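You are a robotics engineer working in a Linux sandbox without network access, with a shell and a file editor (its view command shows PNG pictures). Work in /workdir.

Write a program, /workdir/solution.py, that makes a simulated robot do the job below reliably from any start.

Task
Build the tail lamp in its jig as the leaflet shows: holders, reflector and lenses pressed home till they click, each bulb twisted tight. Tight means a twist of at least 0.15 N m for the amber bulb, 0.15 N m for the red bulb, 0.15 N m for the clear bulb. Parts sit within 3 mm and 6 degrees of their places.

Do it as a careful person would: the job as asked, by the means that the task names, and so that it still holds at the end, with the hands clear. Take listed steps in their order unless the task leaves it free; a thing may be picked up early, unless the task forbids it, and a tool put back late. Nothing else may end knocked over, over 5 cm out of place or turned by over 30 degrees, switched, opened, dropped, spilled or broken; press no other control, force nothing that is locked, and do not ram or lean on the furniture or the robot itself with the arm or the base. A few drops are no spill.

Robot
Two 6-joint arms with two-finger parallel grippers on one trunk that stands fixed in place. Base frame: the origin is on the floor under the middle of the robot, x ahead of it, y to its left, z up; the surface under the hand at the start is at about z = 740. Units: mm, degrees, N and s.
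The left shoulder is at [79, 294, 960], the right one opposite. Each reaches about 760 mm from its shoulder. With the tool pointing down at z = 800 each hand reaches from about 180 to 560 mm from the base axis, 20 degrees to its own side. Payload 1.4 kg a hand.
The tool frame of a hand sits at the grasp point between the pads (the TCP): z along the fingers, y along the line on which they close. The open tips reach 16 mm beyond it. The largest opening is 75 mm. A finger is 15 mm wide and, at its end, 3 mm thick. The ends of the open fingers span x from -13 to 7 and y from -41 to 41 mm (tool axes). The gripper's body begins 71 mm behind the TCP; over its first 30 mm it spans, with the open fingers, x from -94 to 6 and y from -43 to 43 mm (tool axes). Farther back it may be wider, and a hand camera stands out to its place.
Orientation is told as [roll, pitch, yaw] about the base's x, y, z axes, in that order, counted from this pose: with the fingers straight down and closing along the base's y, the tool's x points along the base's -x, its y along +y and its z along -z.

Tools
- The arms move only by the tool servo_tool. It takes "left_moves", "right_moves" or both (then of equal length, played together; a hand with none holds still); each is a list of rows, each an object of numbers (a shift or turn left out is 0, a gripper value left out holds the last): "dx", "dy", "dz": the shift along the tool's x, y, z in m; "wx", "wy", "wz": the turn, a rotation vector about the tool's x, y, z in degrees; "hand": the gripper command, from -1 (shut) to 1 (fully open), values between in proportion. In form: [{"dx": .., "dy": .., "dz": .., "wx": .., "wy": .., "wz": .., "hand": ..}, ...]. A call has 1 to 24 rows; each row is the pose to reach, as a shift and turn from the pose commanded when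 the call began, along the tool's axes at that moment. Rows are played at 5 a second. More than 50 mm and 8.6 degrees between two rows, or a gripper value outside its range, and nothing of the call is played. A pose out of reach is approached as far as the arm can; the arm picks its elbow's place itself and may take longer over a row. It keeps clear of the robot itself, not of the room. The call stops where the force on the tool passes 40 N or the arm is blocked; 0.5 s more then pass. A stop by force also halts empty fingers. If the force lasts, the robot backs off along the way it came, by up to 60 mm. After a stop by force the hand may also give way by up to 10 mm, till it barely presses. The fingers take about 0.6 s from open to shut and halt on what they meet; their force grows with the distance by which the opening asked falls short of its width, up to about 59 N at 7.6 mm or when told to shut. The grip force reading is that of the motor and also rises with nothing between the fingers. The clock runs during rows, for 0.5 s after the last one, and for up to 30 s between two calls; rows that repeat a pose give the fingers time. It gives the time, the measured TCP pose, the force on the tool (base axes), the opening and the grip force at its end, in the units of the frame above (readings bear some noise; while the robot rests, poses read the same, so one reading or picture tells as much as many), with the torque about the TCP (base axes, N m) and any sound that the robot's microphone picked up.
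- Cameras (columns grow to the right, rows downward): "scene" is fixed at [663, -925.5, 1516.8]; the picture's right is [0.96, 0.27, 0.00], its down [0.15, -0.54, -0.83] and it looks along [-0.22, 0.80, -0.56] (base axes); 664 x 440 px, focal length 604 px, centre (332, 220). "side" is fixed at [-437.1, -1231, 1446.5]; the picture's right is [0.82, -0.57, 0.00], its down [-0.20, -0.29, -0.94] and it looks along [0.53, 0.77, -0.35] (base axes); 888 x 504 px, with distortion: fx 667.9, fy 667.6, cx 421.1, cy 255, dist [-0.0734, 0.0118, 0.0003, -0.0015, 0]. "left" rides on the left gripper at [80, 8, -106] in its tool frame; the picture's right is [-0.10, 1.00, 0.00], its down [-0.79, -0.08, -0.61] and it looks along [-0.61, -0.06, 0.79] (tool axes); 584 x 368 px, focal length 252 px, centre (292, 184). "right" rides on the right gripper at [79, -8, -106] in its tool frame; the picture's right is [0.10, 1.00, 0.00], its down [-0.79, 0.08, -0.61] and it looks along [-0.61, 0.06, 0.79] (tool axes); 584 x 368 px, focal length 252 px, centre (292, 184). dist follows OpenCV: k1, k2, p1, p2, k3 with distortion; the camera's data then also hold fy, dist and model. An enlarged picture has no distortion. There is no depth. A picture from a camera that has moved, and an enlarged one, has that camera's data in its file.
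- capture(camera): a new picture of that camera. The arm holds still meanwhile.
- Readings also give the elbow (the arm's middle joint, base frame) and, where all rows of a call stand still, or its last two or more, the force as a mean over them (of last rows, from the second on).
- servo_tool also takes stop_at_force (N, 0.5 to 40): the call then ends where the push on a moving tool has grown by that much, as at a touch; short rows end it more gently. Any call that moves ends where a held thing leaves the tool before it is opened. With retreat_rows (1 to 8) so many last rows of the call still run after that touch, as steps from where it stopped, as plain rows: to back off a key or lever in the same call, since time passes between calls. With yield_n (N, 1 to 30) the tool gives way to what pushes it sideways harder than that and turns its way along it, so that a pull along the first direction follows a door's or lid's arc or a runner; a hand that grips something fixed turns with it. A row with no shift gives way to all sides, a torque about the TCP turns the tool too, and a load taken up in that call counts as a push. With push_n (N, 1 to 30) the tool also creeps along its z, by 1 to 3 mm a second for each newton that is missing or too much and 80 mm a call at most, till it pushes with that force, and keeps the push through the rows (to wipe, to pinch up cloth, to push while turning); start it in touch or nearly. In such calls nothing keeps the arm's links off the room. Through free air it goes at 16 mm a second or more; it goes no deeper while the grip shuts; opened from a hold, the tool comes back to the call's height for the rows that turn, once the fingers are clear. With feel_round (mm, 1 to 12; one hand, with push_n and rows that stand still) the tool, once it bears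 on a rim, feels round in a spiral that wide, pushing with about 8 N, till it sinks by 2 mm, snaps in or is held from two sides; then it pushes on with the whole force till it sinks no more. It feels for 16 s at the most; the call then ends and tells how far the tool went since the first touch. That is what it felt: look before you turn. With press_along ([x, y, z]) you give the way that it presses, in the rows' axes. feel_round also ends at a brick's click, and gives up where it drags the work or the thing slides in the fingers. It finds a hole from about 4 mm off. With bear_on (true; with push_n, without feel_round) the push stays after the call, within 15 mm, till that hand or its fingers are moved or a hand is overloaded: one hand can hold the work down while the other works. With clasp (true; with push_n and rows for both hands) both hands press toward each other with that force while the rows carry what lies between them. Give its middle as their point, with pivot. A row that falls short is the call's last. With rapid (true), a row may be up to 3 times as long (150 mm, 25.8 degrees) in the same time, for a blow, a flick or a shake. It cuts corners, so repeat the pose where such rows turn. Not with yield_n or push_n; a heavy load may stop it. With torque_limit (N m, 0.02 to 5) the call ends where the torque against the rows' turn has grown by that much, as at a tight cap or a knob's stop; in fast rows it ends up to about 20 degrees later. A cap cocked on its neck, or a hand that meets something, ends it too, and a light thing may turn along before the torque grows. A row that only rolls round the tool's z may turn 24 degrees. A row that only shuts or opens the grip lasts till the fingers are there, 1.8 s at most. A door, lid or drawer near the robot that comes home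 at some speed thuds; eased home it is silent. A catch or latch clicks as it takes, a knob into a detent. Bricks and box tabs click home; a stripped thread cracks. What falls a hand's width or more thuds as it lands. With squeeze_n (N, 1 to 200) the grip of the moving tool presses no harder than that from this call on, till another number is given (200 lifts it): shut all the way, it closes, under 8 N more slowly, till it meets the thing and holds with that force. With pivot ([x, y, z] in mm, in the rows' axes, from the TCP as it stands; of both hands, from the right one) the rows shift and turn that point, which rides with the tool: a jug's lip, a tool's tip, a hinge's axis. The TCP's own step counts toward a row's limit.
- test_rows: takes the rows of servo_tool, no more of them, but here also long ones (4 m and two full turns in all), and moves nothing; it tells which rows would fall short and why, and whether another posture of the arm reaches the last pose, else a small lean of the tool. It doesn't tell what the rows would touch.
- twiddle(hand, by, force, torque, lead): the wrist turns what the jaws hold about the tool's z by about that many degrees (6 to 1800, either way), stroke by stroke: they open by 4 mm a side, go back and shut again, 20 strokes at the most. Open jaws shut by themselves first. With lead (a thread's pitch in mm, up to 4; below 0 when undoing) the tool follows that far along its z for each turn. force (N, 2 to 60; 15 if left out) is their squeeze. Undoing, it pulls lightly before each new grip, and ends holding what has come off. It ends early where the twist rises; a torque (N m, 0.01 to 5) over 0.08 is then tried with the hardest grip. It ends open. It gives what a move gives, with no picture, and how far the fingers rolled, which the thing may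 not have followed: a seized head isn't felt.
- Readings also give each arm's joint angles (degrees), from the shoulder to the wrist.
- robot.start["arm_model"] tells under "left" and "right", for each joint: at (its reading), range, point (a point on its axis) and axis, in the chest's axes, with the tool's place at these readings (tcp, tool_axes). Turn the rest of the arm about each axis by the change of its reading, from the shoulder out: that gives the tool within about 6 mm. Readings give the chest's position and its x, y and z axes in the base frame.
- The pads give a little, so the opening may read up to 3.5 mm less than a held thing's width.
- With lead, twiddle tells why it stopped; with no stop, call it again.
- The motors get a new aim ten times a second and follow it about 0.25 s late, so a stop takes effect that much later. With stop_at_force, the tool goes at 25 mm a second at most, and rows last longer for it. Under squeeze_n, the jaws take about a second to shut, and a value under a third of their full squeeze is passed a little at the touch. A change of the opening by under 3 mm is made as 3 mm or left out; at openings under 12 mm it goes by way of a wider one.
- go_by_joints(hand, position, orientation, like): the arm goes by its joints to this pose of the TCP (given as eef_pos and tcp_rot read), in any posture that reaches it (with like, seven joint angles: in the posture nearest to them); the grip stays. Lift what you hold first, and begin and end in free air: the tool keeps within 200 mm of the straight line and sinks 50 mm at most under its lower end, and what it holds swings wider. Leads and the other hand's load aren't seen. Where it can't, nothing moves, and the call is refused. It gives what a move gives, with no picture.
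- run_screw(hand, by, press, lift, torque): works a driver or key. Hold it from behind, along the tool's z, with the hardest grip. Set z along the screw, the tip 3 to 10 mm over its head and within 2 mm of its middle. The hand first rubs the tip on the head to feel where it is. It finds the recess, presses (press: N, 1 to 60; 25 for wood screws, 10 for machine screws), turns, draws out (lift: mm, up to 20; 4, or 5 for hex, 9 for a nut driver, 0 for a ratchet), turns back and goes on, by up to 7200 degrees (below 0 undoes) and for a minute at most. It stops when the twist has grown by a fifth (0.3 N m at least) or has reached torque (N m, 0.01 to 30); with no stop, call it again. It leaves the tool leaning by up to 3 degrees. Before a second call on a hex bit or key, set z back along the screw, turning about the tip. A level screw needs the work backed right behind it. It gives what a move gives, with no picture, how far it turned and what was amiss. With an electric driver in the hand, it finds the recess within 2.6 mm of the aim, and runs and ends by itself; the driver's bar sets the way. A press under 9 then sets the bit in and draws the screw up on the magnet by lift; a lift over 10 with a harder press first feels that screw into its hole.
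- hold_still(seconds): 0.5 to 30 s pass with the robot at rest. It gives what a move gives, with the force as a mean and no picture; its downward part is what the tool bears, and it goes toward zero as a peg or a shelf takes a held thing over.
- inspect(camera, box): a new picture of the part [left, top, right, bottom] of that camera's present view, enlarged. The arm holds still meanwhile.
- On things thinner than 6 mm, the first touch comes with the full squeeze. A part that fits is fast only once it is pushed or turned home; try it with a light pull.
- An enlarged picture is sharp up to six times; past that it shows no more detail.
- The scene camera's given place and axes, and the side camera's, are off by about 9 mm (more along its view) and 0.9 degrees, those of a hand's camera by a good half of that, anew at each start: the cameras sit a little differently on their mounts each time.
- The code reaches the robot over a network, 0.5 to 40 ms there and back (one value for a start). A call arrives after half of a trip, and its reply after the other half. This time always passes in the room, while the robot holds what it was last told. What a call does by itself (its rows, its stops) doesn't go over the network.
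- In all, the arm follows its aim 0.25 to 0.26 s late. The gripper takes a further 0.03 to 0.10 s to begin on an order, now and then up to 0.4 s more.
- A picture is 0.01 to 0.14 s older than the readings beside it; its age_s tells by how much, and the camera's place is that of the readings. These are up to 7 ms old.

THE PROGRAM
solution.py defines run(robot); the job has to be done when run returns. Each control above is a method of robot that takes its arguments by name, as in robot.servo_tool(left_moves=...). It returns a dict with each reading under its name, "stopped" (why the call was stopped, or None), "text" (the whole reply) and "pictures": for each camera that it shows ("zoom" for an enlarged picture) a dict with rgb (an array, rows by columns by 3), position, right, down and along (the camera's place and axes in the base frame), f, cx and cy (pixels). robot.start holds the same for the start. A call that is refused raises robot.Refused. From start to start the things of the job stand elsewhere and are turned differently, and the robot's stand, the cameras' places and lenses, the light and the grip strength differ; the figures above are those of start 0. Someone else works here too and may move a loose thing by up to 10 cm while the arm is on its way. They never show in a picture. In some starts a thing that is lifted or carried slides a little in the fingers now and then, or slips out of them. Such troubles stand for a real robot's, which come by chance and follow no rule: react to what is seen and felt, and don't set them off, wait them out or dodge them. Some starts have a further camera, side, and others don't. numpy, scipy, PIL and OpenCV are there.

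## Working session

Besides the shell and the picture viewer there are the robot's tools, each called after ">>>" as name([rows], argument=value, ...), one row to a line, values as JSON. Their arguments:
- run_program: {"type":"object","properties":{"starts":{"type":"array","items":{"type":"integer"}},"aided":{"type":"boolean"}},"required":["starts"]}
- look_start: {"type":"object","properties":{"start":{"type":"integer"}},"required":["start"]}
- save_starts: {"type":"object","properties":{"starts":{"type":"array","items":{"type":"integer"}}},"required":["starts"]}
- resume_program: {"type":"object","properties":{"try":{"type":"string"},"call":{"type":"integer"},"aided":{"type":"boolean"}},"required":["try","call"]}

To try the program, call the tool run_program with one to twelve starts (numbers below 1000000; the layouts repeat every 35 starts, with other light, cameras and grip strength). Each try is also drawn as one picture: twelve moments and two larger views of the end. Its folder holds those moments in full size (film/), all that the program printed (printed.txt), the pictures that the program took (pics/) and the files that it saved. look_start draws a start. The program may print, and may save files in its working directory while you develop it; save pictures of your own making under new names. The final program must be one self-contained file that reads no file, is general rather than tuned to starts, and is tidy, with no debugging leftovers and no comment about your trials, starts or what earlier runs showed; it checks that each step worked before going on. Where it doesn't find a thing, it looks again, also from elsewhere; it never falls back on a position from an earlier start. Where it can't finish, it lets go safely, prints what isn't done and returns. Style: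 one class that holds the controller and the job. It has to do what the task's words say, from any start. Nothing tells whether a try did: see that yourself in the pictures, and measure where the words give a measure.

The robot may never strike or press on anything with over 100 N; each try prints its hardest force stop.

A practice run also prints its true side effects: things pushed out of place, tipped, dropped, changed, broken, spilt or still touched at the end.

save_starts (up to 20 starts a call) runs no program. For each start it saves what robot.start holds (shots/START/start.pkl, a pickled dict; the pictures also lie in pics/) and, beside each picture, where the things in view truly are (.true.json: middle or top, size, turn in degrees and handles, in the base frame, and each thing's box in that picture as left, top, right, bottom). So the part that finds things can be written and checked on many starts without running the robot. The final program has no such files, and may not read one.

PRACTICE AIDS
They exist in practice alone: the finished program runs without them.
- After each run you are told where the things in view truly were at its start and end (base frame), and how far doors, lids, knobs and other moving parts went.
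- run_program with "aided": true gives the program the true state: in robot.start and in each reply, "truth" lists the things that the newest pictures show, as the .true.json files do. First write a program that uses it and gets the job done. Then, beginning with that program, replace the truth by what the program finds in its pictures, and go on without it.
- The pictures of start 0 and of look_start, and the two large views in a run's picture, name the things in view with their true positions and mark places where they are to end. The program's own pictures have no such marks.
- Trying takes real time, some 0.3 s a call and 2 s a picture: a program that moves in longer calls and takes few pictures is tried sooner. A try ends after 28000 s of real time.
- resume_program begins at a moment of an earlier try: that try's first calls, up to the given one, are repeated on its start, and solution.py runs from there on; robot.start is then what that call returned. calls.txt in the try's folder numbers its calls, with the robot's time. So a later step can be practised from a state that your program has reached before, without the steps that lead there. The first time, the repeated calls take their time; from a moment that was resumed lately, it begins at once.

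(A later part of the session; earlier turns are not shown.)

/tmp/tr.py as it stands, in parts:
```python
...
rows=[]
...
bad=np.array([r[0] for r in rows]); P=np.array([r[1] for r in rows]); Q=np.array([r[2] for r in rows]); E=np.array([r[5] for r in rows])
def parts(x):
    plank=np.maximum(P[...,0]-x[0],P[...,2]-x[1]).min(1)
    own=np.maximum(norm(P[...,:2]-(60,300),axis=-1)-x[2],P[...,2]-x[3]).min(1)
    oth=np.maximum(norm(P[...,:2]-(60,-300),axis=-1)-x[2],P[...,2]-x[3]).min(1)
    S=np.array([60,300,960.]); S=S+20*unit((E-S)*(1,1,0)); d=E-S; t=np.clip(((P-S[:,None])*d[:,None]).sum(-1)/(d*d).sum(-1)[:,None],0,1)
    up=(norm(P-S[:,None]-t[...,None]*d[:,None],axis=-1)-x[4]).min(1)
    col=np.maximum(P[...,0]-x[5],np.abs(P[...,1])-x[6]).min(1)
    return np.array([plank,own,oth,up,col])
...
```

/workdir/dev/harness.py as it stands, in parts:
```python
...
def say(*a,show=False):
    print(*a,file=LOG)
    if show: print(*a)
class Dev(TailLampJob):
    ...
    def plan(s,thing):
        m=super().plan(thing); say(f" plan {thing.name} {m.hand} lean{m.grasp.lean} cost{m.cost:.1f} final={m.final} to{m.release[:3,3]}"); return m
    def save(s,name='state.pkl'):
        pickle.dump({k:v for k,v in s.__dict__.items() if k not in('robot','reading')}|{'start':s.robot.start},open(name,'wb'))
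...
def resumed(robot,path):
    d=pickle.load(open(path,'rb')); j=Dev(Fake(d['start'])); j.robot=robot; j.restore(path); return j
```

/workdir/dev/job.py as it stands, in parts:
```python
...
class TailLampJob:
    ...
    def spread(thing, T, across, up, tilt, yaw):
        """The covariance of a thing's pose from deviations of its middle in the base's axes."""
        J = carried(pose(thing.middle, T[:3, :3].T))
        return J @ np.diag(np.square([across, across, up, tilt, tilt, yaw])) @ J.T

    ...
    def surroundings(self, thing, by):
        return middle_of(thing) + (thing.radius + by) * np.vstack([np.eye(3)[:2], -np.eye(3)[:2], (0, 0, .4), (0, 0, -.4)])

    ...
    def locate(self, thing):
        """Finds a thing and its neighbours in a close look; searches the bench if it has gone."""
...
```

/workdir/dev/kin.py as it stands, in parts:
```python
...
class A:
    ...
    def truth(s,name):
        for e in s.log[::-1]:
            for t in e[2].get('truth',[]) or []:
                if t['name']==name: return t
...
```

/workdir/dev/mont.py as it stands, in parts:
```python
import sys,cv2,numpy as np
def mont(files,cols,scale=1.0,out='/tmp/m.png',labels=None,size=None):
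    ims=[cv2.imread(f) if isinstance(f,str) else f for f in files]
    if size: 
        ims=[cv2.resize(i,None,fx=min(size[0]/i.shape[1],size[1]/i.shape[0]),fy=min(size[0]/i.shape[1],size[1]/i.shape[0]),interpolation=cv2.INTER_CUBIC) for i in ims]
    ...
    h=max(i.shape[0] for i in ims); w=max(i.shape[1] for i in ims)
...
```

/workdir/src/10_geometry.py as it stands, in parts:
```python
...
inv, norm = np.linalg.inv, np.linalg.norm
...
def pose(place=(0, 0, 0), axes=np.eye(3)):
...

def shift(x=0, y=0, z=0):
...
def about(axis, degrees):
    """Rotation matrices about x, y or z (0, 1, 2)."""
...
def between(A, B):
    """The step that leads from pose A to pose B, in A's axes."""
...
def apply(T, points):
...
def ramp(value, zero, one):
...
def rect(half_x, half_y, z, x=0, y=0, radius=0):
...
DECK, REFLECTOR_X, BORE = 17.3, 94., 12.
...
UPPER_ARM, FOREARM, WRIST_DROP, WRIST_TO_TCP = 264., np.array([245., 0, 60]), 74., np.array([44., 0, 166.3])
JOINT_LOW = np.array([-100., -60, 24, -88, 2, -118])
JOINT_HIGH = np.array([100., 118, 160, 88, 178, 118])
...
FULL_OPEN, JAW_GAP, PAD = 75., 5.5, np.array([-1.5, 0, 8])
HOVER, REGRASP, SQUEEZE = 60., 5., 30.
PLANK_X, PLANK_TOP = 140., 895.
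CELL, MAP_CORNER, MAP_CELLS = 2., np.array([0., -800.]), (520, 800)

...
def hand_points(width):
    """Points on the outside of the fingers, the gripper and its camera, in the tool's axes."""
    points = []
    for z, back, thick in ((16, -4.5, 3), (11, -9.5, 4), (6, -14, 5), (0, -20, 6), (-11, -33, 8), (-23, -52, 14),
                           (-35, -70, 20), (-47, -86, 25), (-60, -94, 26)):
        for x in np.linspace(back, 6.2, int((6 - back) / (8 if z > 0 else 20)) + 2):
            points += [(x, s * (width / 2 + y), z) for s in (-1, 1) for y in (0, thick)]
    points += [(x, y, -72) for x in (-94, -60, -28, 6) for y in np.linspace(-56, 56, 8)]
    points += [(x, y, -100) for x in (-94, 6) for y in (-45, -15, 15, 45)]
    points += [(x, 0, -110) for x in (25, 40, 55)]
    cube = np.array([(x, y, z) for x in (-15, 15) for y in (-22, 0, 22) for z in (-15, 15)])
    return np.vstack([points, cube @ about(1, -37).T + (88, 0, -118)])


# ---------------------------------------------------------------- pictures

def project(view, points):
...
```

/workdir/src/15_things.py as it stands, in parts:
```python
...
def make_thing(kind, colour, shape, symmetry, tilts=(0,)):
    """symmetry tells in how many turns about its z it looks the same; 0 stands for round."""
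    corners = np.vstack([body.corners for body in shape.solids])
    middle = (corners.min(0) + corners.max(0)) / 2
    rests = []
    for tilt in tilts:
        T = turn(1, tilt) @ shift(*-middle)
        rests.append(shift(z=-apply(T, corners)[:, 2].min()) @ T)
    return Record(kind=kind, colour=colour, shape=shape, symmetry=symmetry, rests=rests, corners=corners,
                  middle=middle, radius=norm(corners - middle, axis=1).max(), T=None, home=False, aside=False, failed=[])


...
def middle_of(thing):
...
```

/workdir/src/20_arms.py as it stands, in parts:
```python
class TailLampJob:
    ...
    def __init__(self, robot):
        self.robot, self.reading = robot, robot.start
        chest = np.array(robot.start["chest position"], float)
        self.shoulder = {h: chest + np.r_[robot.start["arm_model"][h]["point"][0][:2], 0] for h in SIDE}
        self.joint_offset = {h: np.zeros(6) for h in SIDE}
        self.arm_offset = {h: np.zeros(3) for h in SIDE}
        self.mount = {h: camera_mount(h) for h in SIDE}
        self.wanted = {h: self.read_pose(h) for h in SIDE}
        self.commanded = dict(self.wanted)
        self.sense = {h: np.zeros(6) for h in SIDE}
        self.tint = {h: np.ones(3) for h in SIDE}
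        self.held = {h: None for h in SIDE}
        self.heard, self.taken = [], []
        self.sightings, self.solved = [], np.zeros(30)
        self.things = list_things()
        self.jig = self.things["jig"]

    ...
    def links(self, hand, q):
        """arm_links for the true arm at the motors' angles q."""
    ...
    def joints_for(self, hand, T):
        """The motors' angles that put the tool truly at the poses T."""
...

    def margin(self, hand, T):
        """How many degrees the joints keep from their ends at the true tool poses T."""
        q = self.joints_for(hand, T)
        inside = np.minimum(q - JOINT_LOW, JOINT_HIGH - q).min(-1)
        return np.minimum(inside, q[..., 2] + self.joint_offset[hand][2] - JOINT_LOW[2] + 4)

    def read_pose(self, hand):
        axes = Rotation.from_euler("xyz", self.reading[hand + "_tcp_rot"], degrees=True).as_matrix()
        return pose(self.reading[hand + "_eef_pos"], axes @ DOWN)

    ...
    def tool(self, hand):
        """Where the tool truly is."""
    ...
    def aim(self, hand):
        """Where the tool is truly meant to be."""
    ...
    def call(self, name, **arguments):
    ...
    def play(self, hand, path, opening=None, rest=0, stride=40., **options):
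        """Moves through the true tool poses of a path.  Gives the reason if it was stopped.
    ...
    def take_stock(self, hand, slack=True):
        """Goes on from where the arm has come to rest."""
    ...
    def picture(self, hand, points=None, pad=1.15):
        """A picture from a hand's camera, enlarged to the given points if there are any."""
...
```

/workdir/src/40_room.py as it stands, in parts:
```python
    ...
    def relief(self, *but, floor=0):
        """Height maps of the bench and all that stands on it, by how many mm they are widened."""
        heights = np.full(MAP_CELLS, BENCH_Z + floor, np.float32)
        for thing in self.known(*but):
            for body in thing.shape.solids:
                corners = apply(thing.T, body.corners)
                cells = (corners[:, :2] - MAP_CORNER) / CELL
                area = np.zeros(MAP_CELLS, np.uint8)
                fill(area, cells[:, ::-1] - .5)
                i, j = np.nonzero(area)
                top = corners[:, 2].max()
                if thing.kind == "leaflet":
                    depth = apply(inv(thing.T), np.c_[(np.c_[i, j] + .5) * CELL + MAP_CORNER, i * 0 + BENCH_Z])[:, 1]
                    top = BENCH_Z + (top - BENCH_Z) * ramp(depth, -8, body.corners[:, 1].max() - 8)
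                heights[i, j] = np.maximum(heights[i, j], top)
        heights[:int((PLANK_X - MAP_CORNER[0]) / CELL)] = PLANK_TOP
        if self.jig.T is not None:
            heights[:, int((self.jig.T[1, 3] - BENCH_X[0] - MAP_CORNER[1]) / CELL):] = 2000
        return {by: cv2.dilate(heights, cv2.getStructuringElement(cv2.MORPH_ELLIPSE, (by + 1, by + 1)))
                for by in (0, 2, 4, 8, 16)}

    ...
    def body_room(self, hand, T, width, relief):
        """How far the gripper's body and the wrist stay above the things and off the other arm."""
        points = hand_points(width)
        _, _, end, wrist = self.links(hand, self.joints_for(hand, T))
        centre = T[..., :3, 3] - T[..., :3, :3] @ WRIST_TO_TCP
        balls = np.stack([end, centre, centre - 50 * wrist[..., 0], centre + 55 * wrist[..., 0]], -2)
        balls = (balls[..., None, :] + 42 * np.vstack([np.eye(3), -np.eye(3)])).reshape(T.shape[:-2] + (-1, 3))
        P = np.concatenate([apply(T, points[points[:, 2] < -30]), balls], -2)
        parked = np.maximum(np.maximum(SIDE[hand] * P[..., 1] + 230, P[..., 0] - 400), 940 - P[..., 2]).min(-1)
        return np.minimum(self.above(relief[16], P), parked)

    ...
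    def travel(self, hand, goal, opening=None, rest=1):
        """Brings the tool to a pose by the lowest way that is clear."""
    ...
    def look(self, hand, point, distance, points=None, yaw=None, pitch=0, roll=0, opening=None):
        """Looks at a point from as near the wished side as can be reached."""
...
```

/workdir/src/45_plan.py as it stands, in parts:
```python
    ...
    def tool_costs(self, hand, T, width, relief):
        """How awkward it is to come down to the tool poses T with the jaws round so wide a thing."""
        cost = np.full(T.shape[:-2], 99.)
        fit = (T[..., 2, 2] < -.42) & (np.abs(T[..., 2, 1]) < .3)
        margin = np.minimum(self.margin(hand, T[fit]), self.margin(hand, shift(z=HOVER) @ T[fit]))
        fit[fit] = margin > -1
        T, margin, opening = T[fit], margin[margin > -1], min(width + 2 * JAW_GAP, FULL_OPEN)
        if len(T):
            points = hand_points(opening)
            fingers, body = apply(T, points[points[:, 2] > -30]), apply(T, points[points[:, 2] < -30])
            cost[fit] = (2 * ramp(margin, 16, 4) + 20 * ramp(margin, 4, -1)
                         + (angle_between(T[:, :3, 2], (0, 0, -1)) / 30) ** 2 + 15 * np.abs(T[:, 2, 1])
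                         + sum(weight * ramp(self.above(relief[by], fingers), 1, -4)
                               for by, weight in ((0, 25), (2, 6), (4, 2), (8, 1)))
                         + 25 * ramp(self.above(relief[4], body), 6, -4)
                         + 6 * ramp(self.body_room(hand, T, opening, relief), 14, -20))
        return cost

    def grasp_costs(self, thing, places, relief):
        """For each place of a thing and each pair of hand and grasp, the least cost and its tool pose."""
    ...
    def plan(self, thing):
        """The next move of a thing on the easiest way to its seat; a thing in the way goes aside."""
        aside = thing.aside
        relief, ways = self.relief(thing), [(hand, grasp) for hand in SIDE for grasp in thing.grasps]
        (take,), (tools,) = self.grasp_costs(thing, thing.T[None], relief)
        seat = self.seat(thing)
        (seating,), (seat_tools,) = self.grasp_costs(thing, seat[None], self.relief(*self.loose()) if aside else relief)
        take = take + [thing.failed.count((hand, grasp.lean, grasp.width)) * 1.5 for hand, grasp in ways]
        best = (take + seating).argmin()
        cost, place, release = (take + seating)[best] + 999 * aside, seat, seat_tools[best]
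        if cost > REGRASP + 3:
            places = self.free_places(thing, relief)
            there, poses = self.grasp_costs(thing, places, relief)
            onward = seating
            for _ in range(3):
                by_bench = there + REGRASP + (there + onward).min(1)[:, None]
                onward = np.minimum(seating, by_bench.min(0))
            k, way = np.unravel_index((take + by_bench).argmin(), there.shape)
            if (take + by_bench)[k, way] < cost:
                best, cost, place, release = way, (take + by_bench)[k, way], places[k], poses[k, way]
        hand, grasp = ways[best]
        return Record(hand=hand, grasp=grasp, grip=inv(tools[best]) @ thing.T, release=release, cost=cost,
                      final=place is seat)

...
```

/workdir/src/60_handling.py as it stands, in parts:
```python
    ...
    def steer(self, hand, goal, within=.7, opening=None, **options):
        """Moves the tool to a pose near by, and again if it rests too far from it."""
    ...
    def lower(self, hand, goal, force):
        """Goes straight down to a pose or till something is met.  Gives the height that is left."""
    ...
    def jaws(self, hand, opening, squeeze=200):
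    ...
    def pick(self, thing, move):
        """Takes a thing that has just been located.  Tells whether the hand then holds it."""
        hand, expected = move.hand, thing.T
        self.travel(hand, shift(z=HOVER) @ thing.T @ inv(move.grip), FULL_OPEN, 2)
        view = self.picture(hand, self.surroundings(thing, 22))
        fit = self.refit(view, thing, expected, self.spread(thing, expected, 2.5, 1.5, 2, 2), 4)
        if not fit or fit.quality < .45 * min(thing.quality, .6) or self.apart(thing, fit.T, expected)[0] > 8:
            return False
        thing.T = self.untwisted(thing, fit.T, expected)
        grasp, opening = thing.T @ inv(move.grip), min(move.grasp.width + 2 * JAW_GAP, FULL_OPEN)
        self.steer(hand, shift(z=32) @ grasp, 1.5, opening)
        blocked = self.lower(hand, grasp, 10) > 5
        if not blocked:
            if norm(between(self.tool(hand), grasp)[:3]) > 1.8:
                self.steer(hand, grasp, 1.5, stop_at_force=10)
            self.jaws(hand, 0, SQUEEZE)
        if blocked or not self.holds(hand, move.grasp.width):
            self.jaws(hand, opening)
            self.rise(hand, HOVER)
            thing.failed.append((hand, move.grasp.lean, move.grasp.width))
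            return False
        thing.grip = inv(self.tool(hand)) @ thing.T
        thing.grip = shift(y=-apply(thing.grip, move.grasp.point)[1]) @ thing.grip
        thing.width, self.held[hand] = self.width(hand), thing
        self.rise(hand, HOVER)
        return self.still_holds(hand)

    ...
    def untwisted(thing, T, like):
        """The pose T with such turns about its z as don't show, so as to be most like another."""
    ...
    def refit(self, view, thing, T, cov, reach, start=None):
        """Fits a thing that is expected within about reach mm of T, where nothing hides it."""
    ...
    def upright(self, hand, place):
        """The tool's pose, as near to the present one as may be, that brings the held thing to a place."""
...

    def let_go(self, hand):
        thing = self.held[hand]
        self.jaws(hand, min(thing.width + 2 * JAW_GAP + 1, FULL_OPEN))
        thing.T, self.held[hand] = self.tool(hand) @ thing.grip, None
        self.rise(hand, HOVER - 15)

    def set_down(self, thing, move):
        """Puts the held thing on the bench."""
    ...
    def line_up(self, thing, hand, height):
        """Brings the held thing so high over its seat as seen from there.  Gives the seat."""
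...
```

```bash
cd /workdir/dev; python3 - <<'E'
s=open('/tmp/tr.py').read()
s=s[:s.index('def parts')]+'''
P=P[:,::1]; n=P.shape[1]; grp=np.r_[np.zeros(n-36),np.ones(12),np.full(24,2)].astype(int)
def parts(x):
    o=np.array([0,x[7],x[8]])[grp]
    plank=(np.maximum(P[...,0]-x[0],P[...,2]-x[1])-o).min(1)
    own=(np.maximum(np.hypot(P[...,0]-60,np.abs(P[...,1])-300)-x[2],P[...,2]-x[3])-o).min(1)
    col=(np.maximum(P[...,0]-x[4],np.abs(P[...,1])-x[5])-o).min(1)
    q3=(x[6]-Q[:,2])*4
    return np.array([plank,own,col,q3])
def loss(x):
    r=parts(x).min(0); return np.logaddexp(0,np.where(bad,r,-r)/4).clip(0,10).sum()
r=differential_evolution(loss,[(80,220),(840,960),(30,160),(900,1200),(0,200),(0,200),(140,170),(-20,40),(-30,40)],seed=1,maxiter=60,popsize=10)
print(r.x,r.fun); R=parts(r.x); m=R.min(0)
print('bad',bad.sum(),'missed',np.sort(m[bad&(m>0)]).round(),'false',np.sort(m[~bad&(m<0)]).round(),collections.Counter(R.argmin(0)[bad]))
for k in np.nonzero(bad&(m>8))[0]: print(Q[k].round(),rows[k][3],rows[k][4].round(),R[:,k].round())
'''
open('/tmp/tr2.py','w').write(s)
E
python3 /tmp/tr2.py
```

```text
[ 160.8  860.7   72.6 1043.4  140.3    4.8  156.3  -18.1    2.1] 132.44025520453204
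bad 165 missed [ 0.  0.  1.  1.  4.  4.  5.  5.  5.  6.  7.  8. 11. 11. 12. 13. 19. 19. 23. 30. 37.] false [-27. -21. -18. -15. -10.  -9.  -8.  -7.  -5.  -5.  -5.  -4.  -4.  -2.  -2.  -2.  -0.] Counter({np.int64(0): 133, np.int64(1): 20, np.int64(2): 11, np.int64(3): 1})
[ 44. -18. 148.  50.  90. -76.] 10.0 [200. 226. 859.] [ 33.  12. 101.  32.]
[ 55. -13. 146.  51. 100. -66.] 9.0 [199. 221. 864.] [25. 19. 64. 40.]
[ 50. -19. 146.  47.  77. -64.] 36.0 [171. 169. 865.] [36. 19. 68. 40.]
[ 73.  39.  78.  40.  85. -11.] 14.0 [ 197. -168.  874.] [ 42.  30.  41. 314.]
[ 49.  -5. 134.  51.  67. -90.] 10.0 [188. 112. 870.] [39. 72. 37. 89.]
[ 48.  28. 121.  18. 100.  40.] 5.0 [291.  50. 768.] [ 11. 178.  55. 141.]
[64. 40. 85. 60. 86. 38.] 4.0 [186. -52. 838.] [ 13. 142.  15. 287.]
[ 54.  -7. 137.  32.  82. -23.] 5.0 [200.  94. 867.] [37. 60. 11. 77.]
[-59.  -4. 140.  52.  81.  50.] 23.0 [192. 405. 864.] [ 23.  41. 333.  67.]
```

```bash
cd /workdir; python3 - <<'E'
p='src/20_arms.py'; s=open(p).read()
a=s.index("    def margin("); b=s.index("    def read_pose")
s=s[:a]+'''    def bulk(self, hand, T, points):
        """Points of the hand and points round the wrist at the true tool poses T."""
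        _, _, end, wrist = self.links(hand, self.joints_for(hand, T))
        centre = T[..., :3, 3] - T[..., :3, :3] @ WRIST_TO_TCP
        balls = np.stack([end, centre, centre - 50 * wrist[..., 0], centre + 55 * wrist[..., 0]], -2)
        balls = balls[..., None, :] + 42 * np.vstack([np.eye(3), -np.eye(3)])
        return np.concatenate([apply(T, points), balls.reshape(T.shape[:-2] + (24, 3))], -2)

    def margin(self, hand, T):
        """About how many degrees the arm keeps from its joints' ends and its trunk at the true tool poses T."""
        q = self.joints_for(hand, T)
        inside = np.minimum(q - JOINT_LOW, JOINT_HIGH - q).min(-1)
        stretch = q[..., 2] + self.joint_offset[hand][2] - JOINT_LOW[2] + 4
        x, y, z = np.moveaxis(self.bulk(hand, T, HAND_CORNERS) - self.chest, -1, 0)
        trunk = np.minimum.reduce([np.maximum(x - 161, z + 99), np.maximum(x - 145, np.abs(y) - 15),
                                   np.maximum(np.hypot(x - 60, np.abs(y) - 300) - 73, z - 84)]).min(-1)
        return np.minimum.reduce([inside, stretch, trunk / 2.5 + 2])

'''+s[b:]
s=s.replace('''        chest = np.array(robot.start["chest position"], float)
        self.shoulder = {h: chest + ''','''        self.chest = np.array(robot.start["chest position"], float)
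        self.shoulder = {h: self.chest + ''')
s=s.replace("self.heard, self.taken = [], []","self.heard, self.taken, self.failed = [], [], []")
open(p,'w').write(s)
p='src/10_geometry.py'; s=open(p).read()
s=s.replace("PLANK_X, PLANK_TOP = 140., 895.\n","")
s=s.replace('''    return np.vstack([points, cube @ about(1, -37).T + (88, 0, -118)])
''','''    return np.vstack([points, cube @ about(1, -37).T + (88, 0, -118)])


HAND_CORNERS = np.vstack([hand_points(0)[-12:], rect(50, 58, -66, -44), rect(50, 45, -100, -44)])
''')
open(p,'w').write(s)
p='src/40_room.py'; s=open(p).read()
s=s.replace("        heights[:int((PLANK_X - MAP_CORNER[0]) / CELL)] = PLANK_TOP\n","")
a=s.index("        _, _, end, wrist = self.links"); b=s.index("        parked = ")
s=s[:a]+"        P = self.bulk(hand, T, points[points[:, 2] < -30])\n"+s[b:]
open(p,'w').write(s)
p='src/45_plan.py'; s=open(p).read()
s=s.replace("        take = take + [thing.failed.count((hand, grasp.lean, grasp.width)) * 1.5 for hand, grasp in ways]\n","")
s=s.replace('''                         + 6 * ramp(self.body_room(hand, T, opening, relief), 14, -20))
''','''                         + 6 * ramp(self.body_room(hand, T, opening, relief), 14, -20)
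                         + sum(3 * (norm(T[:, :3, 3] - F[:3, 3], axis=1) < 25) * ramp(norm(T[:, :3, :3] - F[:3, :3], axis=(1, 2)), 1.2, 0)
                               for F in self.failed))
''')
open(p,'w').write(s)
p='src/15_things.py'; s=open(p).read()
s=s.replace(", failed=[])",")")
open(p,'w').write(s)
p='src/60_handling.py'; s=open(p).read()
s=s.replace("thing.failed.append((hand, move.grasp.lean, move.grasp.width))","self.failed.append(grasp)")
s=s.replace('''    def let_go(self, hand):
        thing = self.held[hand]
        self.jaws(hand, min(thing.width + 2 * JAW_GAP + 1, FULL_OPEN))''','''    def let_go(self, hand, gap=JAW_GAP):
        thing = self.held[hand]
        self.jaws(hand, min(thing.width + 2 * gap + 1, FULL_OPEN))''')
s+='''
    def press(self, hand, travel):
        """Presses straight down, harder and harder, till it clicks, and eases off again."""
        start, depth = self.aim(hand), 0
        self.heard.clear()
        for force in (14, 21, 28, 34):
            depth += np.clip((force - self.reading[hand + "_wrist_force"][2]) / 1.25, 2, 12)
            if self.play(hand, [shift(z=-depth) @ start], None, 1, 4) or self.heard:
                break
        self.play(hand, [shift(z=-travel * bool(self.heard)) @ start], None, 1, 8)
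        return bool(self.heard)
'''
open(p,'w').write(s)
E
python3 dev/build.py
cat > dev/steps.py <<'E'
from harness import *
def move(j,t):
    for k in range(4):
        if not j.locate(t): return None
        m=j.plan(t)
        if not j.pick(t,m): continue
        if m.final: return m
        aside=t.aside; j.set_down(t,m)
        if aside: return None
def bring(j,t,entry,over=3):
    m=move(j,t); h=m.hand
    j.travel(h,shift(z=entry+30)@m.release,rest=2)
    seat=j.line_up(t,h,entry+30)
    j.steer(h,shift(z=entry+5)@j.upright(h,seat),1.5)
    seat=j.line_up(t,h,entry+5)
    j.steer(h,shift(z=entry+1.5)@j.upright(h,seat))
    say('goal',j.upright(h,seat)[:3,3],'left',j.lower(h,shift(z=-over)@j.upright(h,seat),8)-over,show=True)
    return h,seat
def peek(j,h,t,yaw=-90,pitch=-15,up=6):
    v=j.look(h,middle_of(t),175,j.surroundings(t,25),yaw,pitch,opening=75); f=j.refit(v,t,t.T,j.spread(t,t.T,2,up,4,4),4); say('peek',t.name,between(j.seat(t),j.untwisted(t,f.T,j.seat(t))),show=True); return f
E
cat > solution.py <<'E'
import sys
sys.path.insert(0,'/workdir/dev')
from steps import *
def run(robot):
    j=resumed(robot,'/workdir/runs/013_start0/state.pkl'); h='left'; j.ncall=0
    t=j.things['green holder']
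    say(j.press(h,5.5),show=True); j.let_go(h,2.6); t.T=j.seat(t); t.home=True; peek(j,h,t)
    t=j.things['amber bulb']; h,seat=bring(j,t,BORE,10)
    j.picture(h,apply(seat,t.corners),2.5)
    j.let_go(h); f=peek(j,h,t); t.T=f.T
    j.play(h,[],None,2); j.save(); say('saved',j.ncall,show=True)
E
```

```text
(no output)
```

>>> resume_program(try="013_start0", call=128, aided=true)

```text
start 0: the program ran to its end; ended at 288 s after 48 calls; force stops 0; side effects: none; picture: runs/015_start0/film.png
truly, at the start (base frame, mm): tail lamp housing middle [278.0, 122.0, 752.0], turned 90.0 degrees; green bulb holder middle [217.0, 132.0, 755.0], turned 96.0 degrees; blue bulb holder middle [359.0, 9.0, 756.0], turned 94.0 degrees; yellow bulb holder middle [436.0, 128.0, 763.0], turned -170.0 degrees; amber bulb middle [259.0, -201.0, 751.0], turned 123.0 degrees; red bulb middle [419.0, 75.0, 759.0], turned 36.0 degrees; clear bulb middle [482.0, -176.0, 761.0], turned -83.0 degrees; red reflector middle [598.0, -161.0, 747.0], turned -116.0 degrees; amber lens middle [361.0, 349.0, 768.0], turned -20.0 degrees; red lens middle [552.0, 135.0, 768.0], turned 80.0 degrees; clear lens middle [543.0, 332.0, 768.0], turned -153.0 degrees; bulb board middle [406.0, -224.0, 751.0], turned -89.0 degrees; tail lamp leaflet middle [730.0, 116.0, 873.0], turned -97.0 degrees; orange lead middle [277.0, -455.0, 743.0]; white lead middle [366.0, -455.0, 743.0]; green lead middle [454.0, -455.0, 743.0]
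truly, at the end (base frame, mm): tail lamp housing middle [449.0, 100.0, 760.0], turned -90.0 degrees; green bulb holder middle [449.0, 186.0, 769.0], turned 82.0 degrees; blue bulb holder middle [359.0, 9.0, 756.0], turned 94.0 degrees; yellow bulb holder middle [328.0, -74.0, 755.0], turned -123.0 degrees; amber bulb middle [449.0, 186.0, 794.0], turned 98.0 degrees; red bulb middle [445.0, 408.0, 751.0], turned -16.0 degrees; clear bulb middle [482.0, -176.0, 761.0], turned -83.0 degrees; red reflector middle [598.0, -161.0, 747.0], turned -116.0 degrees; amber lens middle [361.0, 349.0, 768.0], turned -20.0 degrees; red lens middle [552.0, 135.0, 768.0], turned 80.0 degrees; clear lens middle [543.0, 332.0, 768.0], turned -153.0 degrees; orange lead middle [277.0, -455.0, 743.0]; tail lamp leaflet middle [730.0, 116.0, 873.0], turned -97.0 degrees; white lead middle [366.0, -455.0, 743.0]; bulb board middle [406.0, -224.0, 751.0], turned -89.0 degrees; orange plug middle [256.0, -553.0, 747.0], turned -180.0 degrees
True
peek green holder [ 1.7  1.5  0.6  0.3 -0.9  0. ]
goal [447.9 197.  809.3] left -6.030099714670541
peek amber bulb [-15.6   1.2   2.4  -2.1  24.1   0. ]
saved 48
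```

```bash
cd /workdir/runs/015_start0; cut -c1-190 log.txt; python3 /workdir/dev/mont.py 3 .8 $(ls ov/*.png | head -5) $(ls pics/*zoom*.png | tail -2)
```

```text
  #1 t216 l 4  at[447.7 186.5 785.4] F[ 0.4 -1.8 12.1] w24.4 g27.9 heard: snap
  #2 t217 l 2  at[447.8 186.1 787.7] F[-1.6  0.5 -0.4] w24.4 g28.1 
True
  #3 t218 l 1 {'squeeze_n': 200} at[447.4 185.8 787.8] F[-0.7 -0.5 -1. ] w30.2 g0.1 
  #4 t219 l 2  at[450.2 185.  829.5] F[-0.4 -0.2 -1.2] w30.2 g0.1 
  #5 t221 l 5  at[451.2 192.2 826.4] F[ 1.9 -0.4 -0.1] w75.0 g0.0 
 refit green holder q0.80 found0.89 col0.90 n342 d[ 1.4 -1.5  0.6] rot[ 0.3 -0.9 -1. ] #6
peek green holder [ 1.7  1.5  0.6  0.3 -0.9  0. ]
 plan amber bulb right lean78 cost9.1 final=False to[303.8  75.1 760.4]
  #7 t225 l 13  at[235.7 330.2 995.4] F[0.2 0.8 1.6] w75.0 g0.2 
  #8 t227 r 8  at[ 280.7 -202.1  850.3] F[-0.8 -0.1  1.3] w74.8 g0.0 
 accept amber bulb True q0.80 at[ 255.6 -201.9  750.2] tilt81 err[-3.4 -0.9 -0.8] ttilt81 #9
 plan amber bulb right lean84 cost9.3 final=False to[304.3  75.9 760.6]
  #10 t231 r 10  at[ 254.5 -212.4  821.4] F[ 0.7  0.3 -1. ] w74.8 g0.1 
 refit amber bulb q0.79 found0.90 col0.88 n159 d[1.6 0.3 1.4] rot[ 0.1 -0.6  0. ] #11
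  #12 t232 r 4  at[ 254.3 -213.6  793.2] F[0.6 0.3 1.1] w35.8 g0.1 
  #13 t234 r 9 {'stop_at_force': 10} at[ 254.5 -213.2  761.2] F[-0.5 -0.2  0.1] w35.8 g0.1 
  #14 t236 r 1 {'squeeze_n': 30.0} at[ 254.5 -213.7  760.7] F[ 0.9  1.  -0.3] w23.9 g28.5 
  #15 t237 r 3  at[ 259.4 -210.5  821.4] F[ 0.  -0.4 -0.2] w23.9 g28.4 
  #16 t241 r 16  at[305.5  77.5 822.7] F[-1.5 -3.3  0.2] w23.9 g27.8 
 refit amber bulb q0.86 found0.97 col0.89 n118 d[-0.7 -1.6  0.5] rot[ 0.8 -1.7 -3.1] #17
  #18 t242 r 6  at[303.4  75.5 772.7] F[-0.1 -0.1  0.9] w23.9 g28.7 
  #19 t244 r 6 {'stop_at_force': 6} at[304.5  75.3 760.2] F[0.  0.1 4.3] w23.9 g28.5 stopped in row 6 (right hand): the force on the tool changed by as much as was asked; the commanded pose 
  #20 t245 r 3 {'stop_at_force': 6} at[304.   75.5 760.2] F[-0.8 -1.3  1.3] w23.9 g28.9 stopped in row 3 (right hand): the force on the tool changed by as much as was asked; the commanded po
  #21 t246 r 1 {'squeeze_n': 200} at[304.   75.5 760.2] F[ 0.   0.3 -0.2] w36.0 g0.0 
  #22 t247 r 2  at[305.5  77.2 802.9] F[ 0.7  0.1 -0.2] w36.0 g0.2 
 plan amber bulb left lean-54 cost4.2 final=True to[447.2 194.1 808.8]
  #23 t252 r 19  at[ 235.1 -328.8  994.9] F[ 0.9 -0.4  1.2] w36.0 g0.1 
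  #24 t255 l 12  at[319.7  79.5 854. ] F[-1.3  2.1  0.8] w75.0 g0.0 
 accept amber bulb True q0.82 at[309.6  87.4 750.2] tilt81 err[-2.4 -0.6 -0.8] ttilt81 #25
 plan amber bulb left lean-54 cost4.2 final=True to[447.2 194.1 808.8]
  #26 t259 l 14  at[302.8  75.9 819.4] F[ 1.5 -1.2 -1.5] w75.0 g0.0 
 refit amber bulb q0.80 found0.92 col0.87 n168 d[-1.6 -3.   1.5] rot[ 0.8  0.2 -0. ] #27
  #28 t260 l 4  at[301.5  75.3 792. ] F[1.  0.  0.6] w36.0 g0.1 
  #29 t263 l 9 {'stop_at_force': 10} at[300.6  73.7 761.6] F[-0.2  1.3  0.8] w36.0 g0.1 
  #30 t264 l 1 {'squeeze_n': 30.0} at[302.2  73.2 761.1] F[-0.8  1.1  0.9] w24.2 g28.9 
  #31 t265 l 3  at[302.9  71.1 821.4] F[ 1.1 -0.3 -0.9] w24.1 g28.7 
  #32 t271 l 24  at[411.6 159.  884.2] F[ 0.1 -0.1 -1.1] w24.1 g28.5 
  #33 t273 l 9  at[448.4 194.4 849.9] F[-0.3 -0.3  0.9] w24.1 g28.5 
 refit amber bulb q0.27 found0.95 col0.28 n131 d[-0.2  0.7  0.5] rot[ 0.4 -1.8 -1.8] #34
 refit housing q0.51 found0.75 col0.68 n575 d[-0.1 -1.6 -1.5] rot[-0.  -0.5 -0.2] #34
  #35 t275 l 4  at[447.3 189.6 824.1] F[0.5 0.  0.1] w24.1 g29.0 
  #36 t276 l 3  at[448.4 191.7 824.1] F[ 1.4  0.7 -0.7] w24.1 g28.5 
 refit amber bulb q0.50 found0.89 col0.56 n131 d[0.1 1.3 0. ] rot[0.1 2.5 2.2] #37
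 refit housing q0.44 found0.62 col0.72 n380 d[-0.2  4.4  1.4] rot[-0.6 -0.1 -0.1] #37
  #38 t277 l 3  at[448.6 199.3 822.5] F[-0.3 -0.1  0.3] w24.1 g28.5 
  #39 t278 l 3  at[445.5 196.1 821.6] F[-1.8 -0.6 -0.3] w24.1 g28.6 
  #40 t279 l 3  at[450.1 197.6 823.3] F[ 0.2  0.1 -0.5] w24.1 g28.3 
  #41 t280 l 3  at[447.  197.  823.2] F[ 1.6  0.9 -0.2] w24.1 g28.5 
  #42 t282 l 7 {'stop_at_force': 8} at[448.  194.3 803.3] F[-1.8  2.2  6. ] w24.1 g28.8 
goal [447.9 197.  809.3] left -6.030099714670541
  #44 t284 l 1 {'squeeze_n': 200} at[448.4 194.  801.4] F[-0.7  0.   1.9] w36.1 g0.0 
  #45 t284 l 2  at[450.5 193.3 846.6] F[1.2 0.4 0. ] w36.1 g0.1 
  #46 t287 l 8  at[453.3 213.5 873. ] F[ 0.8 -0.4 -0.6] w75.0 g0.0 
 refit amber bulb q0.56 found0.59 col0.95 n157 d[1.1 4.9 7. ] rot[-2.9 25.5 -4.4] #47
peek amber bulb [-15.6   1.2   2.4  -2.1  24.1   0. ]
  #48 t288 l 2  at[453.4 213.7 873.1] F[ 0.7 -0.1 -1.5] w75.0 g0.0 
saved 48
```

View /tmp/m.png

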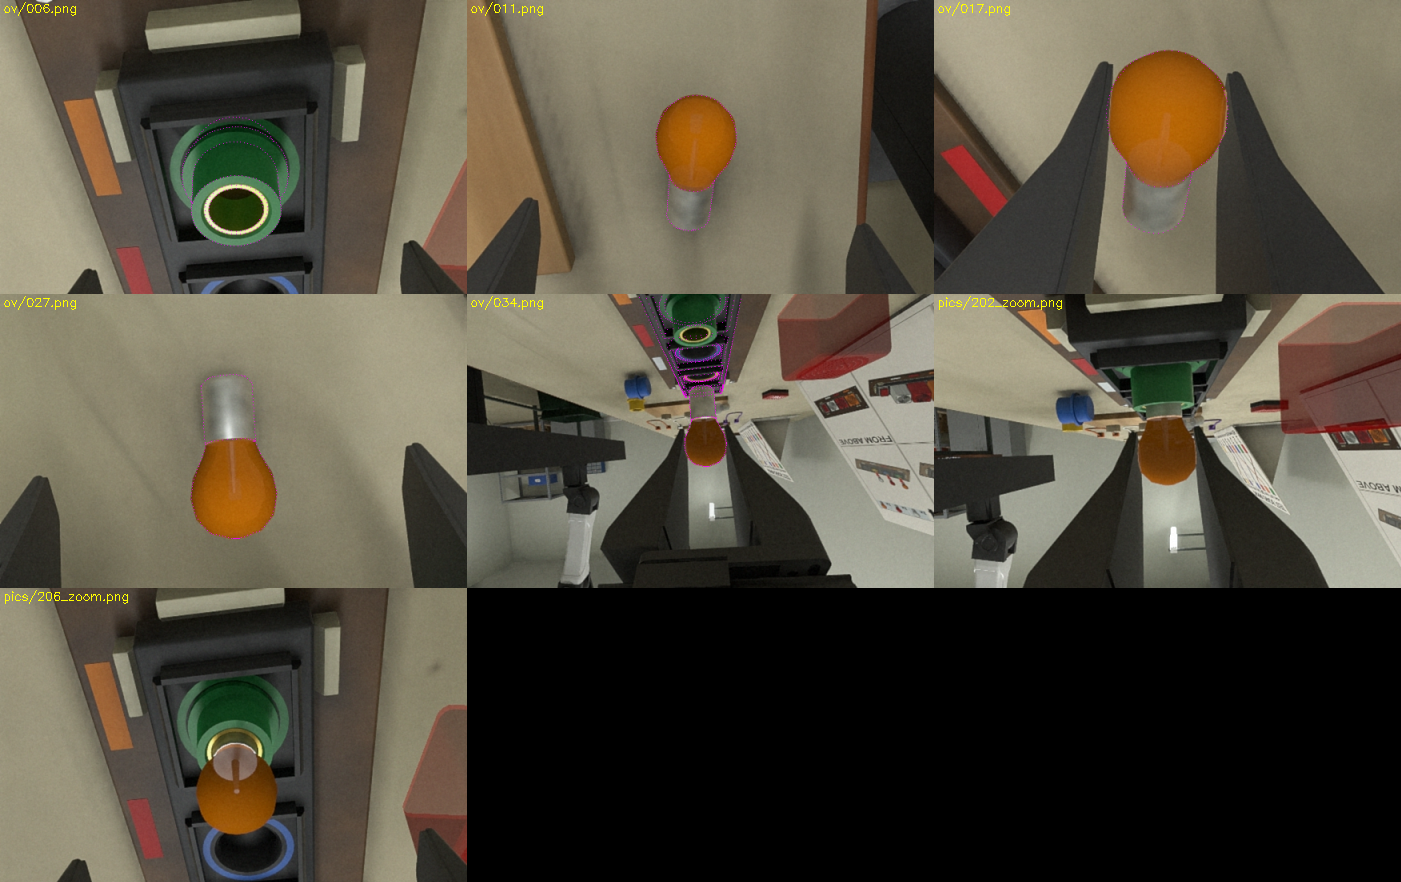

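```bash
cd /workdir; tail -2 runs/015_start0/calls.txt; cat > solution.py <<'E'
import sys
sys.path.insert(0,'/workdir/dev')
from steps import *
def run(robot):
    j=resumed(robot,'/workdir/runs/015_start0/state.pkl'); h='left'; j.ncall=0
    t=j.things['amber bulb']; t.T=shift(447.8,185.2,770.5); t.home=True
    G=pose((447.8,185.2,770.5+34+6),about(2,-20)@DOWN)
    j.travel(h,shift(z=40)@G,36,2); j.steer(h,shift(z=20)@G); j.lower(h,G,8)
    j.picture(h,apply(t.T,t.corners),2)
    for k in range(4):
        r=j.call('twiddle',hand=h,by=360,force=15,torque=.2,lead=1.); j.take_stock(h)
        say(r['left_moment'],r['left_joint angles'],[x for x in r.get('truth') or [] if x['name']=='amber bulb'])
        j.picture(h,apply(t.T,t.corners),2); say(j.truth['amber bulb'])
E
```

```text
175 286.8 s inspect
176 287.8 s servo_tool
```

>>> resume_program(try="015_start0", call=176, aided=true)

```text
start 0: the program ran to its end; ended at 433 s after 15 calls; force stops 0; side effects: none; picture: runs/016_start0/film.png
truly, at the start (base frame, mm): tail lamp housing middle [278.0, 122.0, 752.0], turned 90.0 degrees; green bulb holder middle [217.0, 132.0, 755.0], turned 96.0 degrees; blue bulb holder middle [359.0, 9.0, 756.0], turned 94.0 degrees; yellow bulb holder middle [436.0, 128.0, 763.0], turned -170.0 degrees; amber bulb middle [259.0, -201.0, 751.0], turned 123.0 degrees; red bulb middle [419.0, 75.0, 759.0], turned 36.0 degrees; clear bulb middle [482.0, -176.0, 761.0], turned -83.0 degrees; red reflector middle [598.0, -161.0, 747.0], turned -116.0 degrees; amber lens middle [361.0, 349.0, 768.0], turned -20.0 degrees; red lens middle [552.0, 135.0, 768.0], turned 80.0 degrees; clear lens middle [543.0, 332.0, 768.0], turned -153.0 degrees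; bulb board middle [406.0, -224.0, 751.0], turned -89.0 degrees; tail lamp leaflet middle [730.0, 116.0, 873.0], turned -97.0 degrees; orange lead middle [277.0, -455.0, 743.0]; white lead middle [366.0, -455.0, 743.0]; green lead middle [454.0, -455.0, 743.0]
truly, at the end (base frame, mm): tail lamp housing middle [449.0, 100.0, 760.0], turned -90.0 degrees; green bulb holder middle [450.0, 186.0, 770.0], turned -126.0 degrees; blue bulb holder middle [359.0, 9.0, 756.0], turned 94.0 degrees; yellow bulb holder middle [328.0, -74.0, 755.0], turned -123.0 degrees; amber bulb middle [451.0, 186.0, 794.0], turned 165.0 degrees; clear bulb middle [482.0, -176.0, 761.0], turned -83.0 degrees; red reflector middle [598.0, -161.0, 747.0], turned -116.0 degrees; amber lens middle [361.0, 349.0, 768.0], turned -20.0 degrees; red lens middle [552.0, 135.0, 768.0], turned 80.0 degrees; clear lens middle [543.0, 332.0, 768.0], turned -153.0 degrees; tail lamp leaflet middle [730.0, 116.0, 873.0], turned -97.0 degrees; orange lead middle [277.0, -455.0, 743.0]; white lead middle [366.0, -455.0, 743.0]; bulb board middle [406.0, -224.0, 751.0], turned -89.0 degrees; orange plug middle [256.0, -553.0, 747.0], turned -180.0 degrees; orange plug middle [298.0, -553.0, 747.0], turned -180.0 degrees
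```

```bash
cd /workdir/runs/016_start0; cut -c1-520 log.txt; python3 /workdir/dev/mont.py 3 .8 $(ls pics/*zoom*.png | tail -5)
```

```text
  #1 t291 l 13  at[448.4 185.9 849.3] F[ 1.  -0.6 -0.5] w36.0 g0.1 
  #2 t293 l 4  at[446.4 185.1 830.4] F[-0.8  1.   0.1] w36.0 g0.0 
  #3 t294 l 3  at[450.1 184.6 831.1] F[ 0.8 -0.2 -0.8] w36.0 g0.2 
  #4 t295 l 3  at[446.3 185.5 829.9] F[ 2.9 -0.9  0.3] w36.0 g0.1 
  #5 t296 l 3  at[449.2 185.1 831.9] F[-1.8  1.4  0.1] w36.0 g0.0 
  #6 t298 l 7 {'stop_at_force': 8} at[445.8 185.6 808.8] F[-0.2  0.1  0.6] w36.0 g0.1 
  #8 t325 l twiddle {'hand': 'left', 'by': 360, 'force': 15, 'torque': 0.2, 'lead': 1.0} at[449.9 184.6 810.5] F[ 0.1 -0.7  0.2] w38.4 g0.0 fingers rolled: 116.0 | strokes: 4 | stopped: the twist at the wrist rose to the torque asked for
[0.03, 0.04, -0.04] [10.9, 45.1, 0.0, 81.0, 56.4, 89.5, 58.9] [{'name': 'amber bulb', 'centre': [449.0, 185.0, 793.0], 'size': [26.0, 26.0, 47.0], 'yaw': -19.0, 'tilt': 2, 'foot_top_z': [769.0, 817.0]}]
{'name': 'amber bulb', 'centre': [449.0, 185.0, 793.0], 'size': [26.0, 26.0, 47.0], 'yaw': -19.0, 'tilt': 2, 'foot_top_z': [769.0, 817.0]}
  #10 t338 l twiddle {'hand': 'left', 'by': 360, 'force': 15, 'torque': 0.2, 'lead': 1.0} at[449.9 184.7 811. ] F[-0.5 -0.1  0.1] w38.4 g0.0 fingers rolled: 6.0 | strokes: 2 | stopped: the twist at the wrist rose to the torque asked for
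[0.01, 0.01, -0.04] [11.5, 46.7, 0.0, 77.9, 58.3, 89.4, 49.8] [{'name': 'amber bulb', 'centre': [449.0, 185.0, 793.0], 'size': [26.0, 26.0, 47.0], 'yaw': -30.0, 'tilt': 2, 'foot_top_z': [769.0, 817.0]}]
{'name': 'amber bulb', 'centre': [449.0, 185.0, 793.0], 'size': [26.0, 26.0, 47.0], 'yaw': -30.0, 'tilt': 2, 'foot_top_z': [769.0, 817.0]}
  #12 t405 l twiddle {'hand': 'left', 'by': 360, 'force': 15, 'torque': 0.2, 'lead': 1.0} at[455.6 185.8 813.8] F[ 1.7 -0.2 -0.4] w38.4 g0.2 fingers rolled: 360.0 | strokes: 9
[-0.03, 0.02, 0.02] [9.5, 43.1, 0.0, 83.7, 56.3, 89.3, 80.4] [{'name': 'amber bulb', 'centre': [451.0, 186.0, 793.0], 'size': [26.0, 26.0, 47.0], 'yaw': -44.0, 'tilt': 2, 'foot_top_z': [769.0, 817.0]}]
{'name': 'amber bulb', 'centre': [451.0, 186.0, 793.0], 'size': [26.0, 26.0, 47.0], 'yaw': -44.0, 'tilt': 2, 'foot_top_z': [769.0, 817.0]}
  #14 t433 l twiddle {'hand': 'left', 'by': 360, 'force': 15, 'torque': 0.2, 'lead': 1.0} at[453.1 185.2 812.3] F[ 0.5 -0.3  0. ] w38.2 g0.0 fingers rolled: 196.0 | strokes: 4 | stopped: the twist at the wrist rose to the torque asked for
[0.02, 0.02, -0.02] [10.3, 45.5, 0.0, 79.8, 58.1, 89.4, 65.0] [{'name': 'amber bulb', 'centre': [451.0, 186.0, 794.0], 'size': [26.0, 26.0, 47.0], 'yaw': 165.0, 'tilt': 4, 'foot_top_z': [769.0, 818.0]}]
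{'name': 'amber bulb', 'centre': [451.0, 186.0, 794.0], 'size': [26.0, 26.0, 47.0], 'yaw': 165.0, 'tilt': 4, 'foot_top_z': [769.0, 818.0]}
```

View /tmp/m.png

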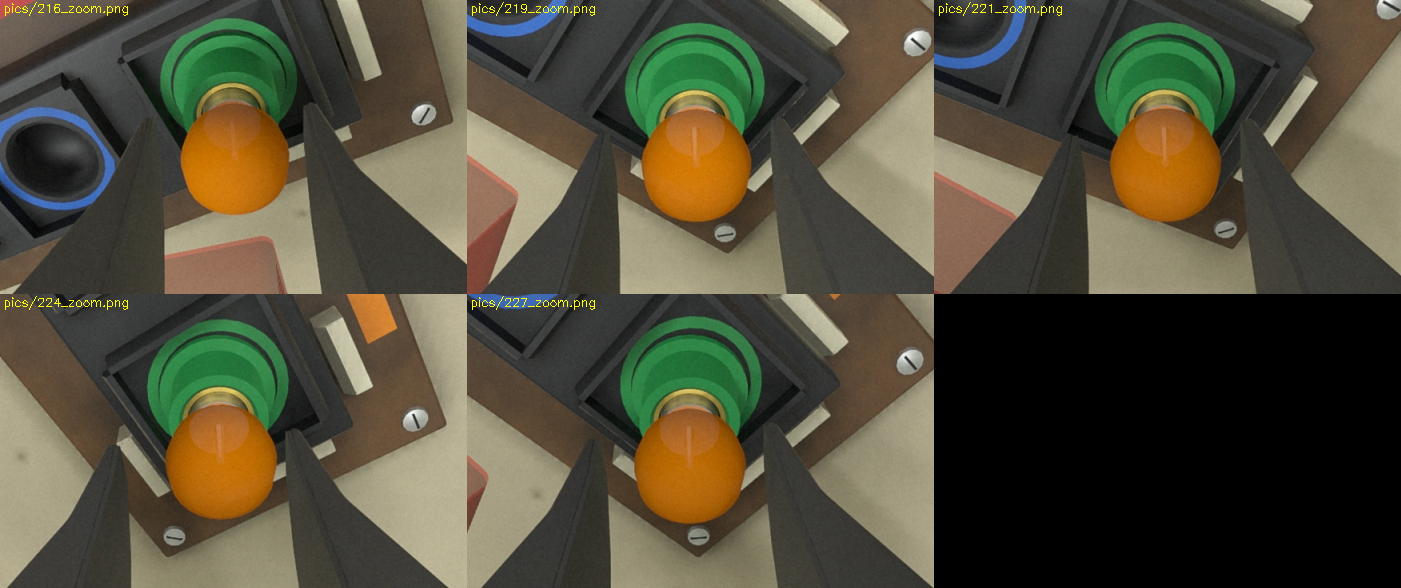

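```bash
cd /workdir; cat > solution.py <<'E'
import sys
sys.path.insert(0,'/workdir/dev')
from steps import *
def run(robot):
    j=resumed(robot,'/workdir/runs/015_start0/state.pkl'); h='left'; j.ncall=0
    t=j.things['amber bulb']; t.T=shift(447.8,185.2,770.5); t.home=True
    P=(447.8,185.2,770.5+34+6); G=pose(P,about(2,60)@DOWN)
    j.travel(h,shift(z=40)@G,36,2); j.steer(h,shift(z=20)@G,1.5); j.lower(h,G,8)
    j.jaws(h,0,25)
    for a in list(range(0,100,15))+list(range(100,165,4)):
        j.play(h,[pose(np.array(P)-(0,0,a/150),about(2,60-a)@DOWN)],None,1); r=j.reading
        T={x['name']:x for x in r['truth']}; b,g=T.get('amber bulb'),T.get('green bulb holder')
        say('A',a,'read',round(60-np.degrees(np.arctan2(-j.tool(h)[1,0],-j.tool(h)[0,0])),1),'M',r['left_moment'],'F',r['left_wrist_force'],[(x['centre'],x['yaw'],x['tilt']) for x in (b,g) if x],[l for l in r['text'].splitlines() if 'heard' in l])
        if a==0: j.picture(h)
E
```

```text
(no output)
```

>>> resume_program(try="015_start0", call=176, aided=true)

```text
start 0: the program ran to its end; ended at 323 s after 29 calls; force stops 0; side effects: tl turn bulb is still touched; picture: runs/017_start0/film.png
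truly, at the start (base frame, mm): tail lamp housing middle [278.0, 122.0, 752.0], turned 90.0 degrees; green bulb holder middle [217.0, 132.0, 755.0], turned 96.0 degrees; blue bulb holder middle [359.0, 9.0, 756.0], turned 94.0 degrees; yellow bulb holder middle [436.0, 128.0, 763.0], turned -170.0 degrees; amber bulb middle [259.0, -201.0, 751.0], turned 123.0 degrees; red bulb middle [419.0, 75.0, 759.0], turned 36.0 degrees; clear bulb middle [482.0, -176.0, 761.0], turned -83.0 degrees; red reflector middle [598.0, -161.0, 747.0], turned -116.0 degrees; amber lens middle [361.0, 349.0, 768.0], turned -20.0 degrees; red lens middle [552.0, 135.0, 768.0], turned 80.0 degrees; clear lens middle [543.0, 332.0, 768.0], turned -153.0 degrees; bulb board middle [406.0, -224.0, 751.0], turned -89.0 degrees; tail lamp leaflet middle [730.0, 116.0, 873.0], turned -97.0 degrees; orange lead middle [277.0, -455.0, 743.0]; white lead middle [366.0, -455.0, 743.0]; green lead middle [454.0, -455.0, 743.0]
truly, at the end (base frame, mm): tail lamp housing middle [449.0, 100.0, 760.0], turned -90.0 degrees; green bulb holder middle [449.0, 185.0, 769.0], turned 10.0 degrees; blue bulb holder middle [359.0, 9.0, 756.0], turned 94.0 degrees; yellow bulb holder middle [328.0, -74.0, 755.0], turned -123.0 degrees; amber bulb middle [449.0, 185.0, 793.0], turned -65.0 degrees; red bulb middle [445.0, 408.0, 751.0], turned -16.0 degrees; clear bulb middle [482.0, -176.0, 761.0], turned -83.0 degrees; red reflector middle [598.0, -161.0, 747.0], turned -116.0 degrees; amber lens middle [361.0, 349.0, 768.0], turned -20.0 degrees; red lens middle [552.0, 135.0, 768.0], turned 80.0 degrees; clear lens middle [543.0, 332.0, 768.0], turned -153.0 degrees; tail lamp leaflet middle [730.0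, 116.0, 873.0], turned -97.0 degrees; orange lead middle [277.0, -455.0, 743.0]; white lead middle [366.0, -455.0, 743.0]; bulb board middle [406.0, -224.0, 751.0], turned -89.0 degrees; orange plug middle [256.0, -553.0, 747.0], turned -180.0 degrees
```

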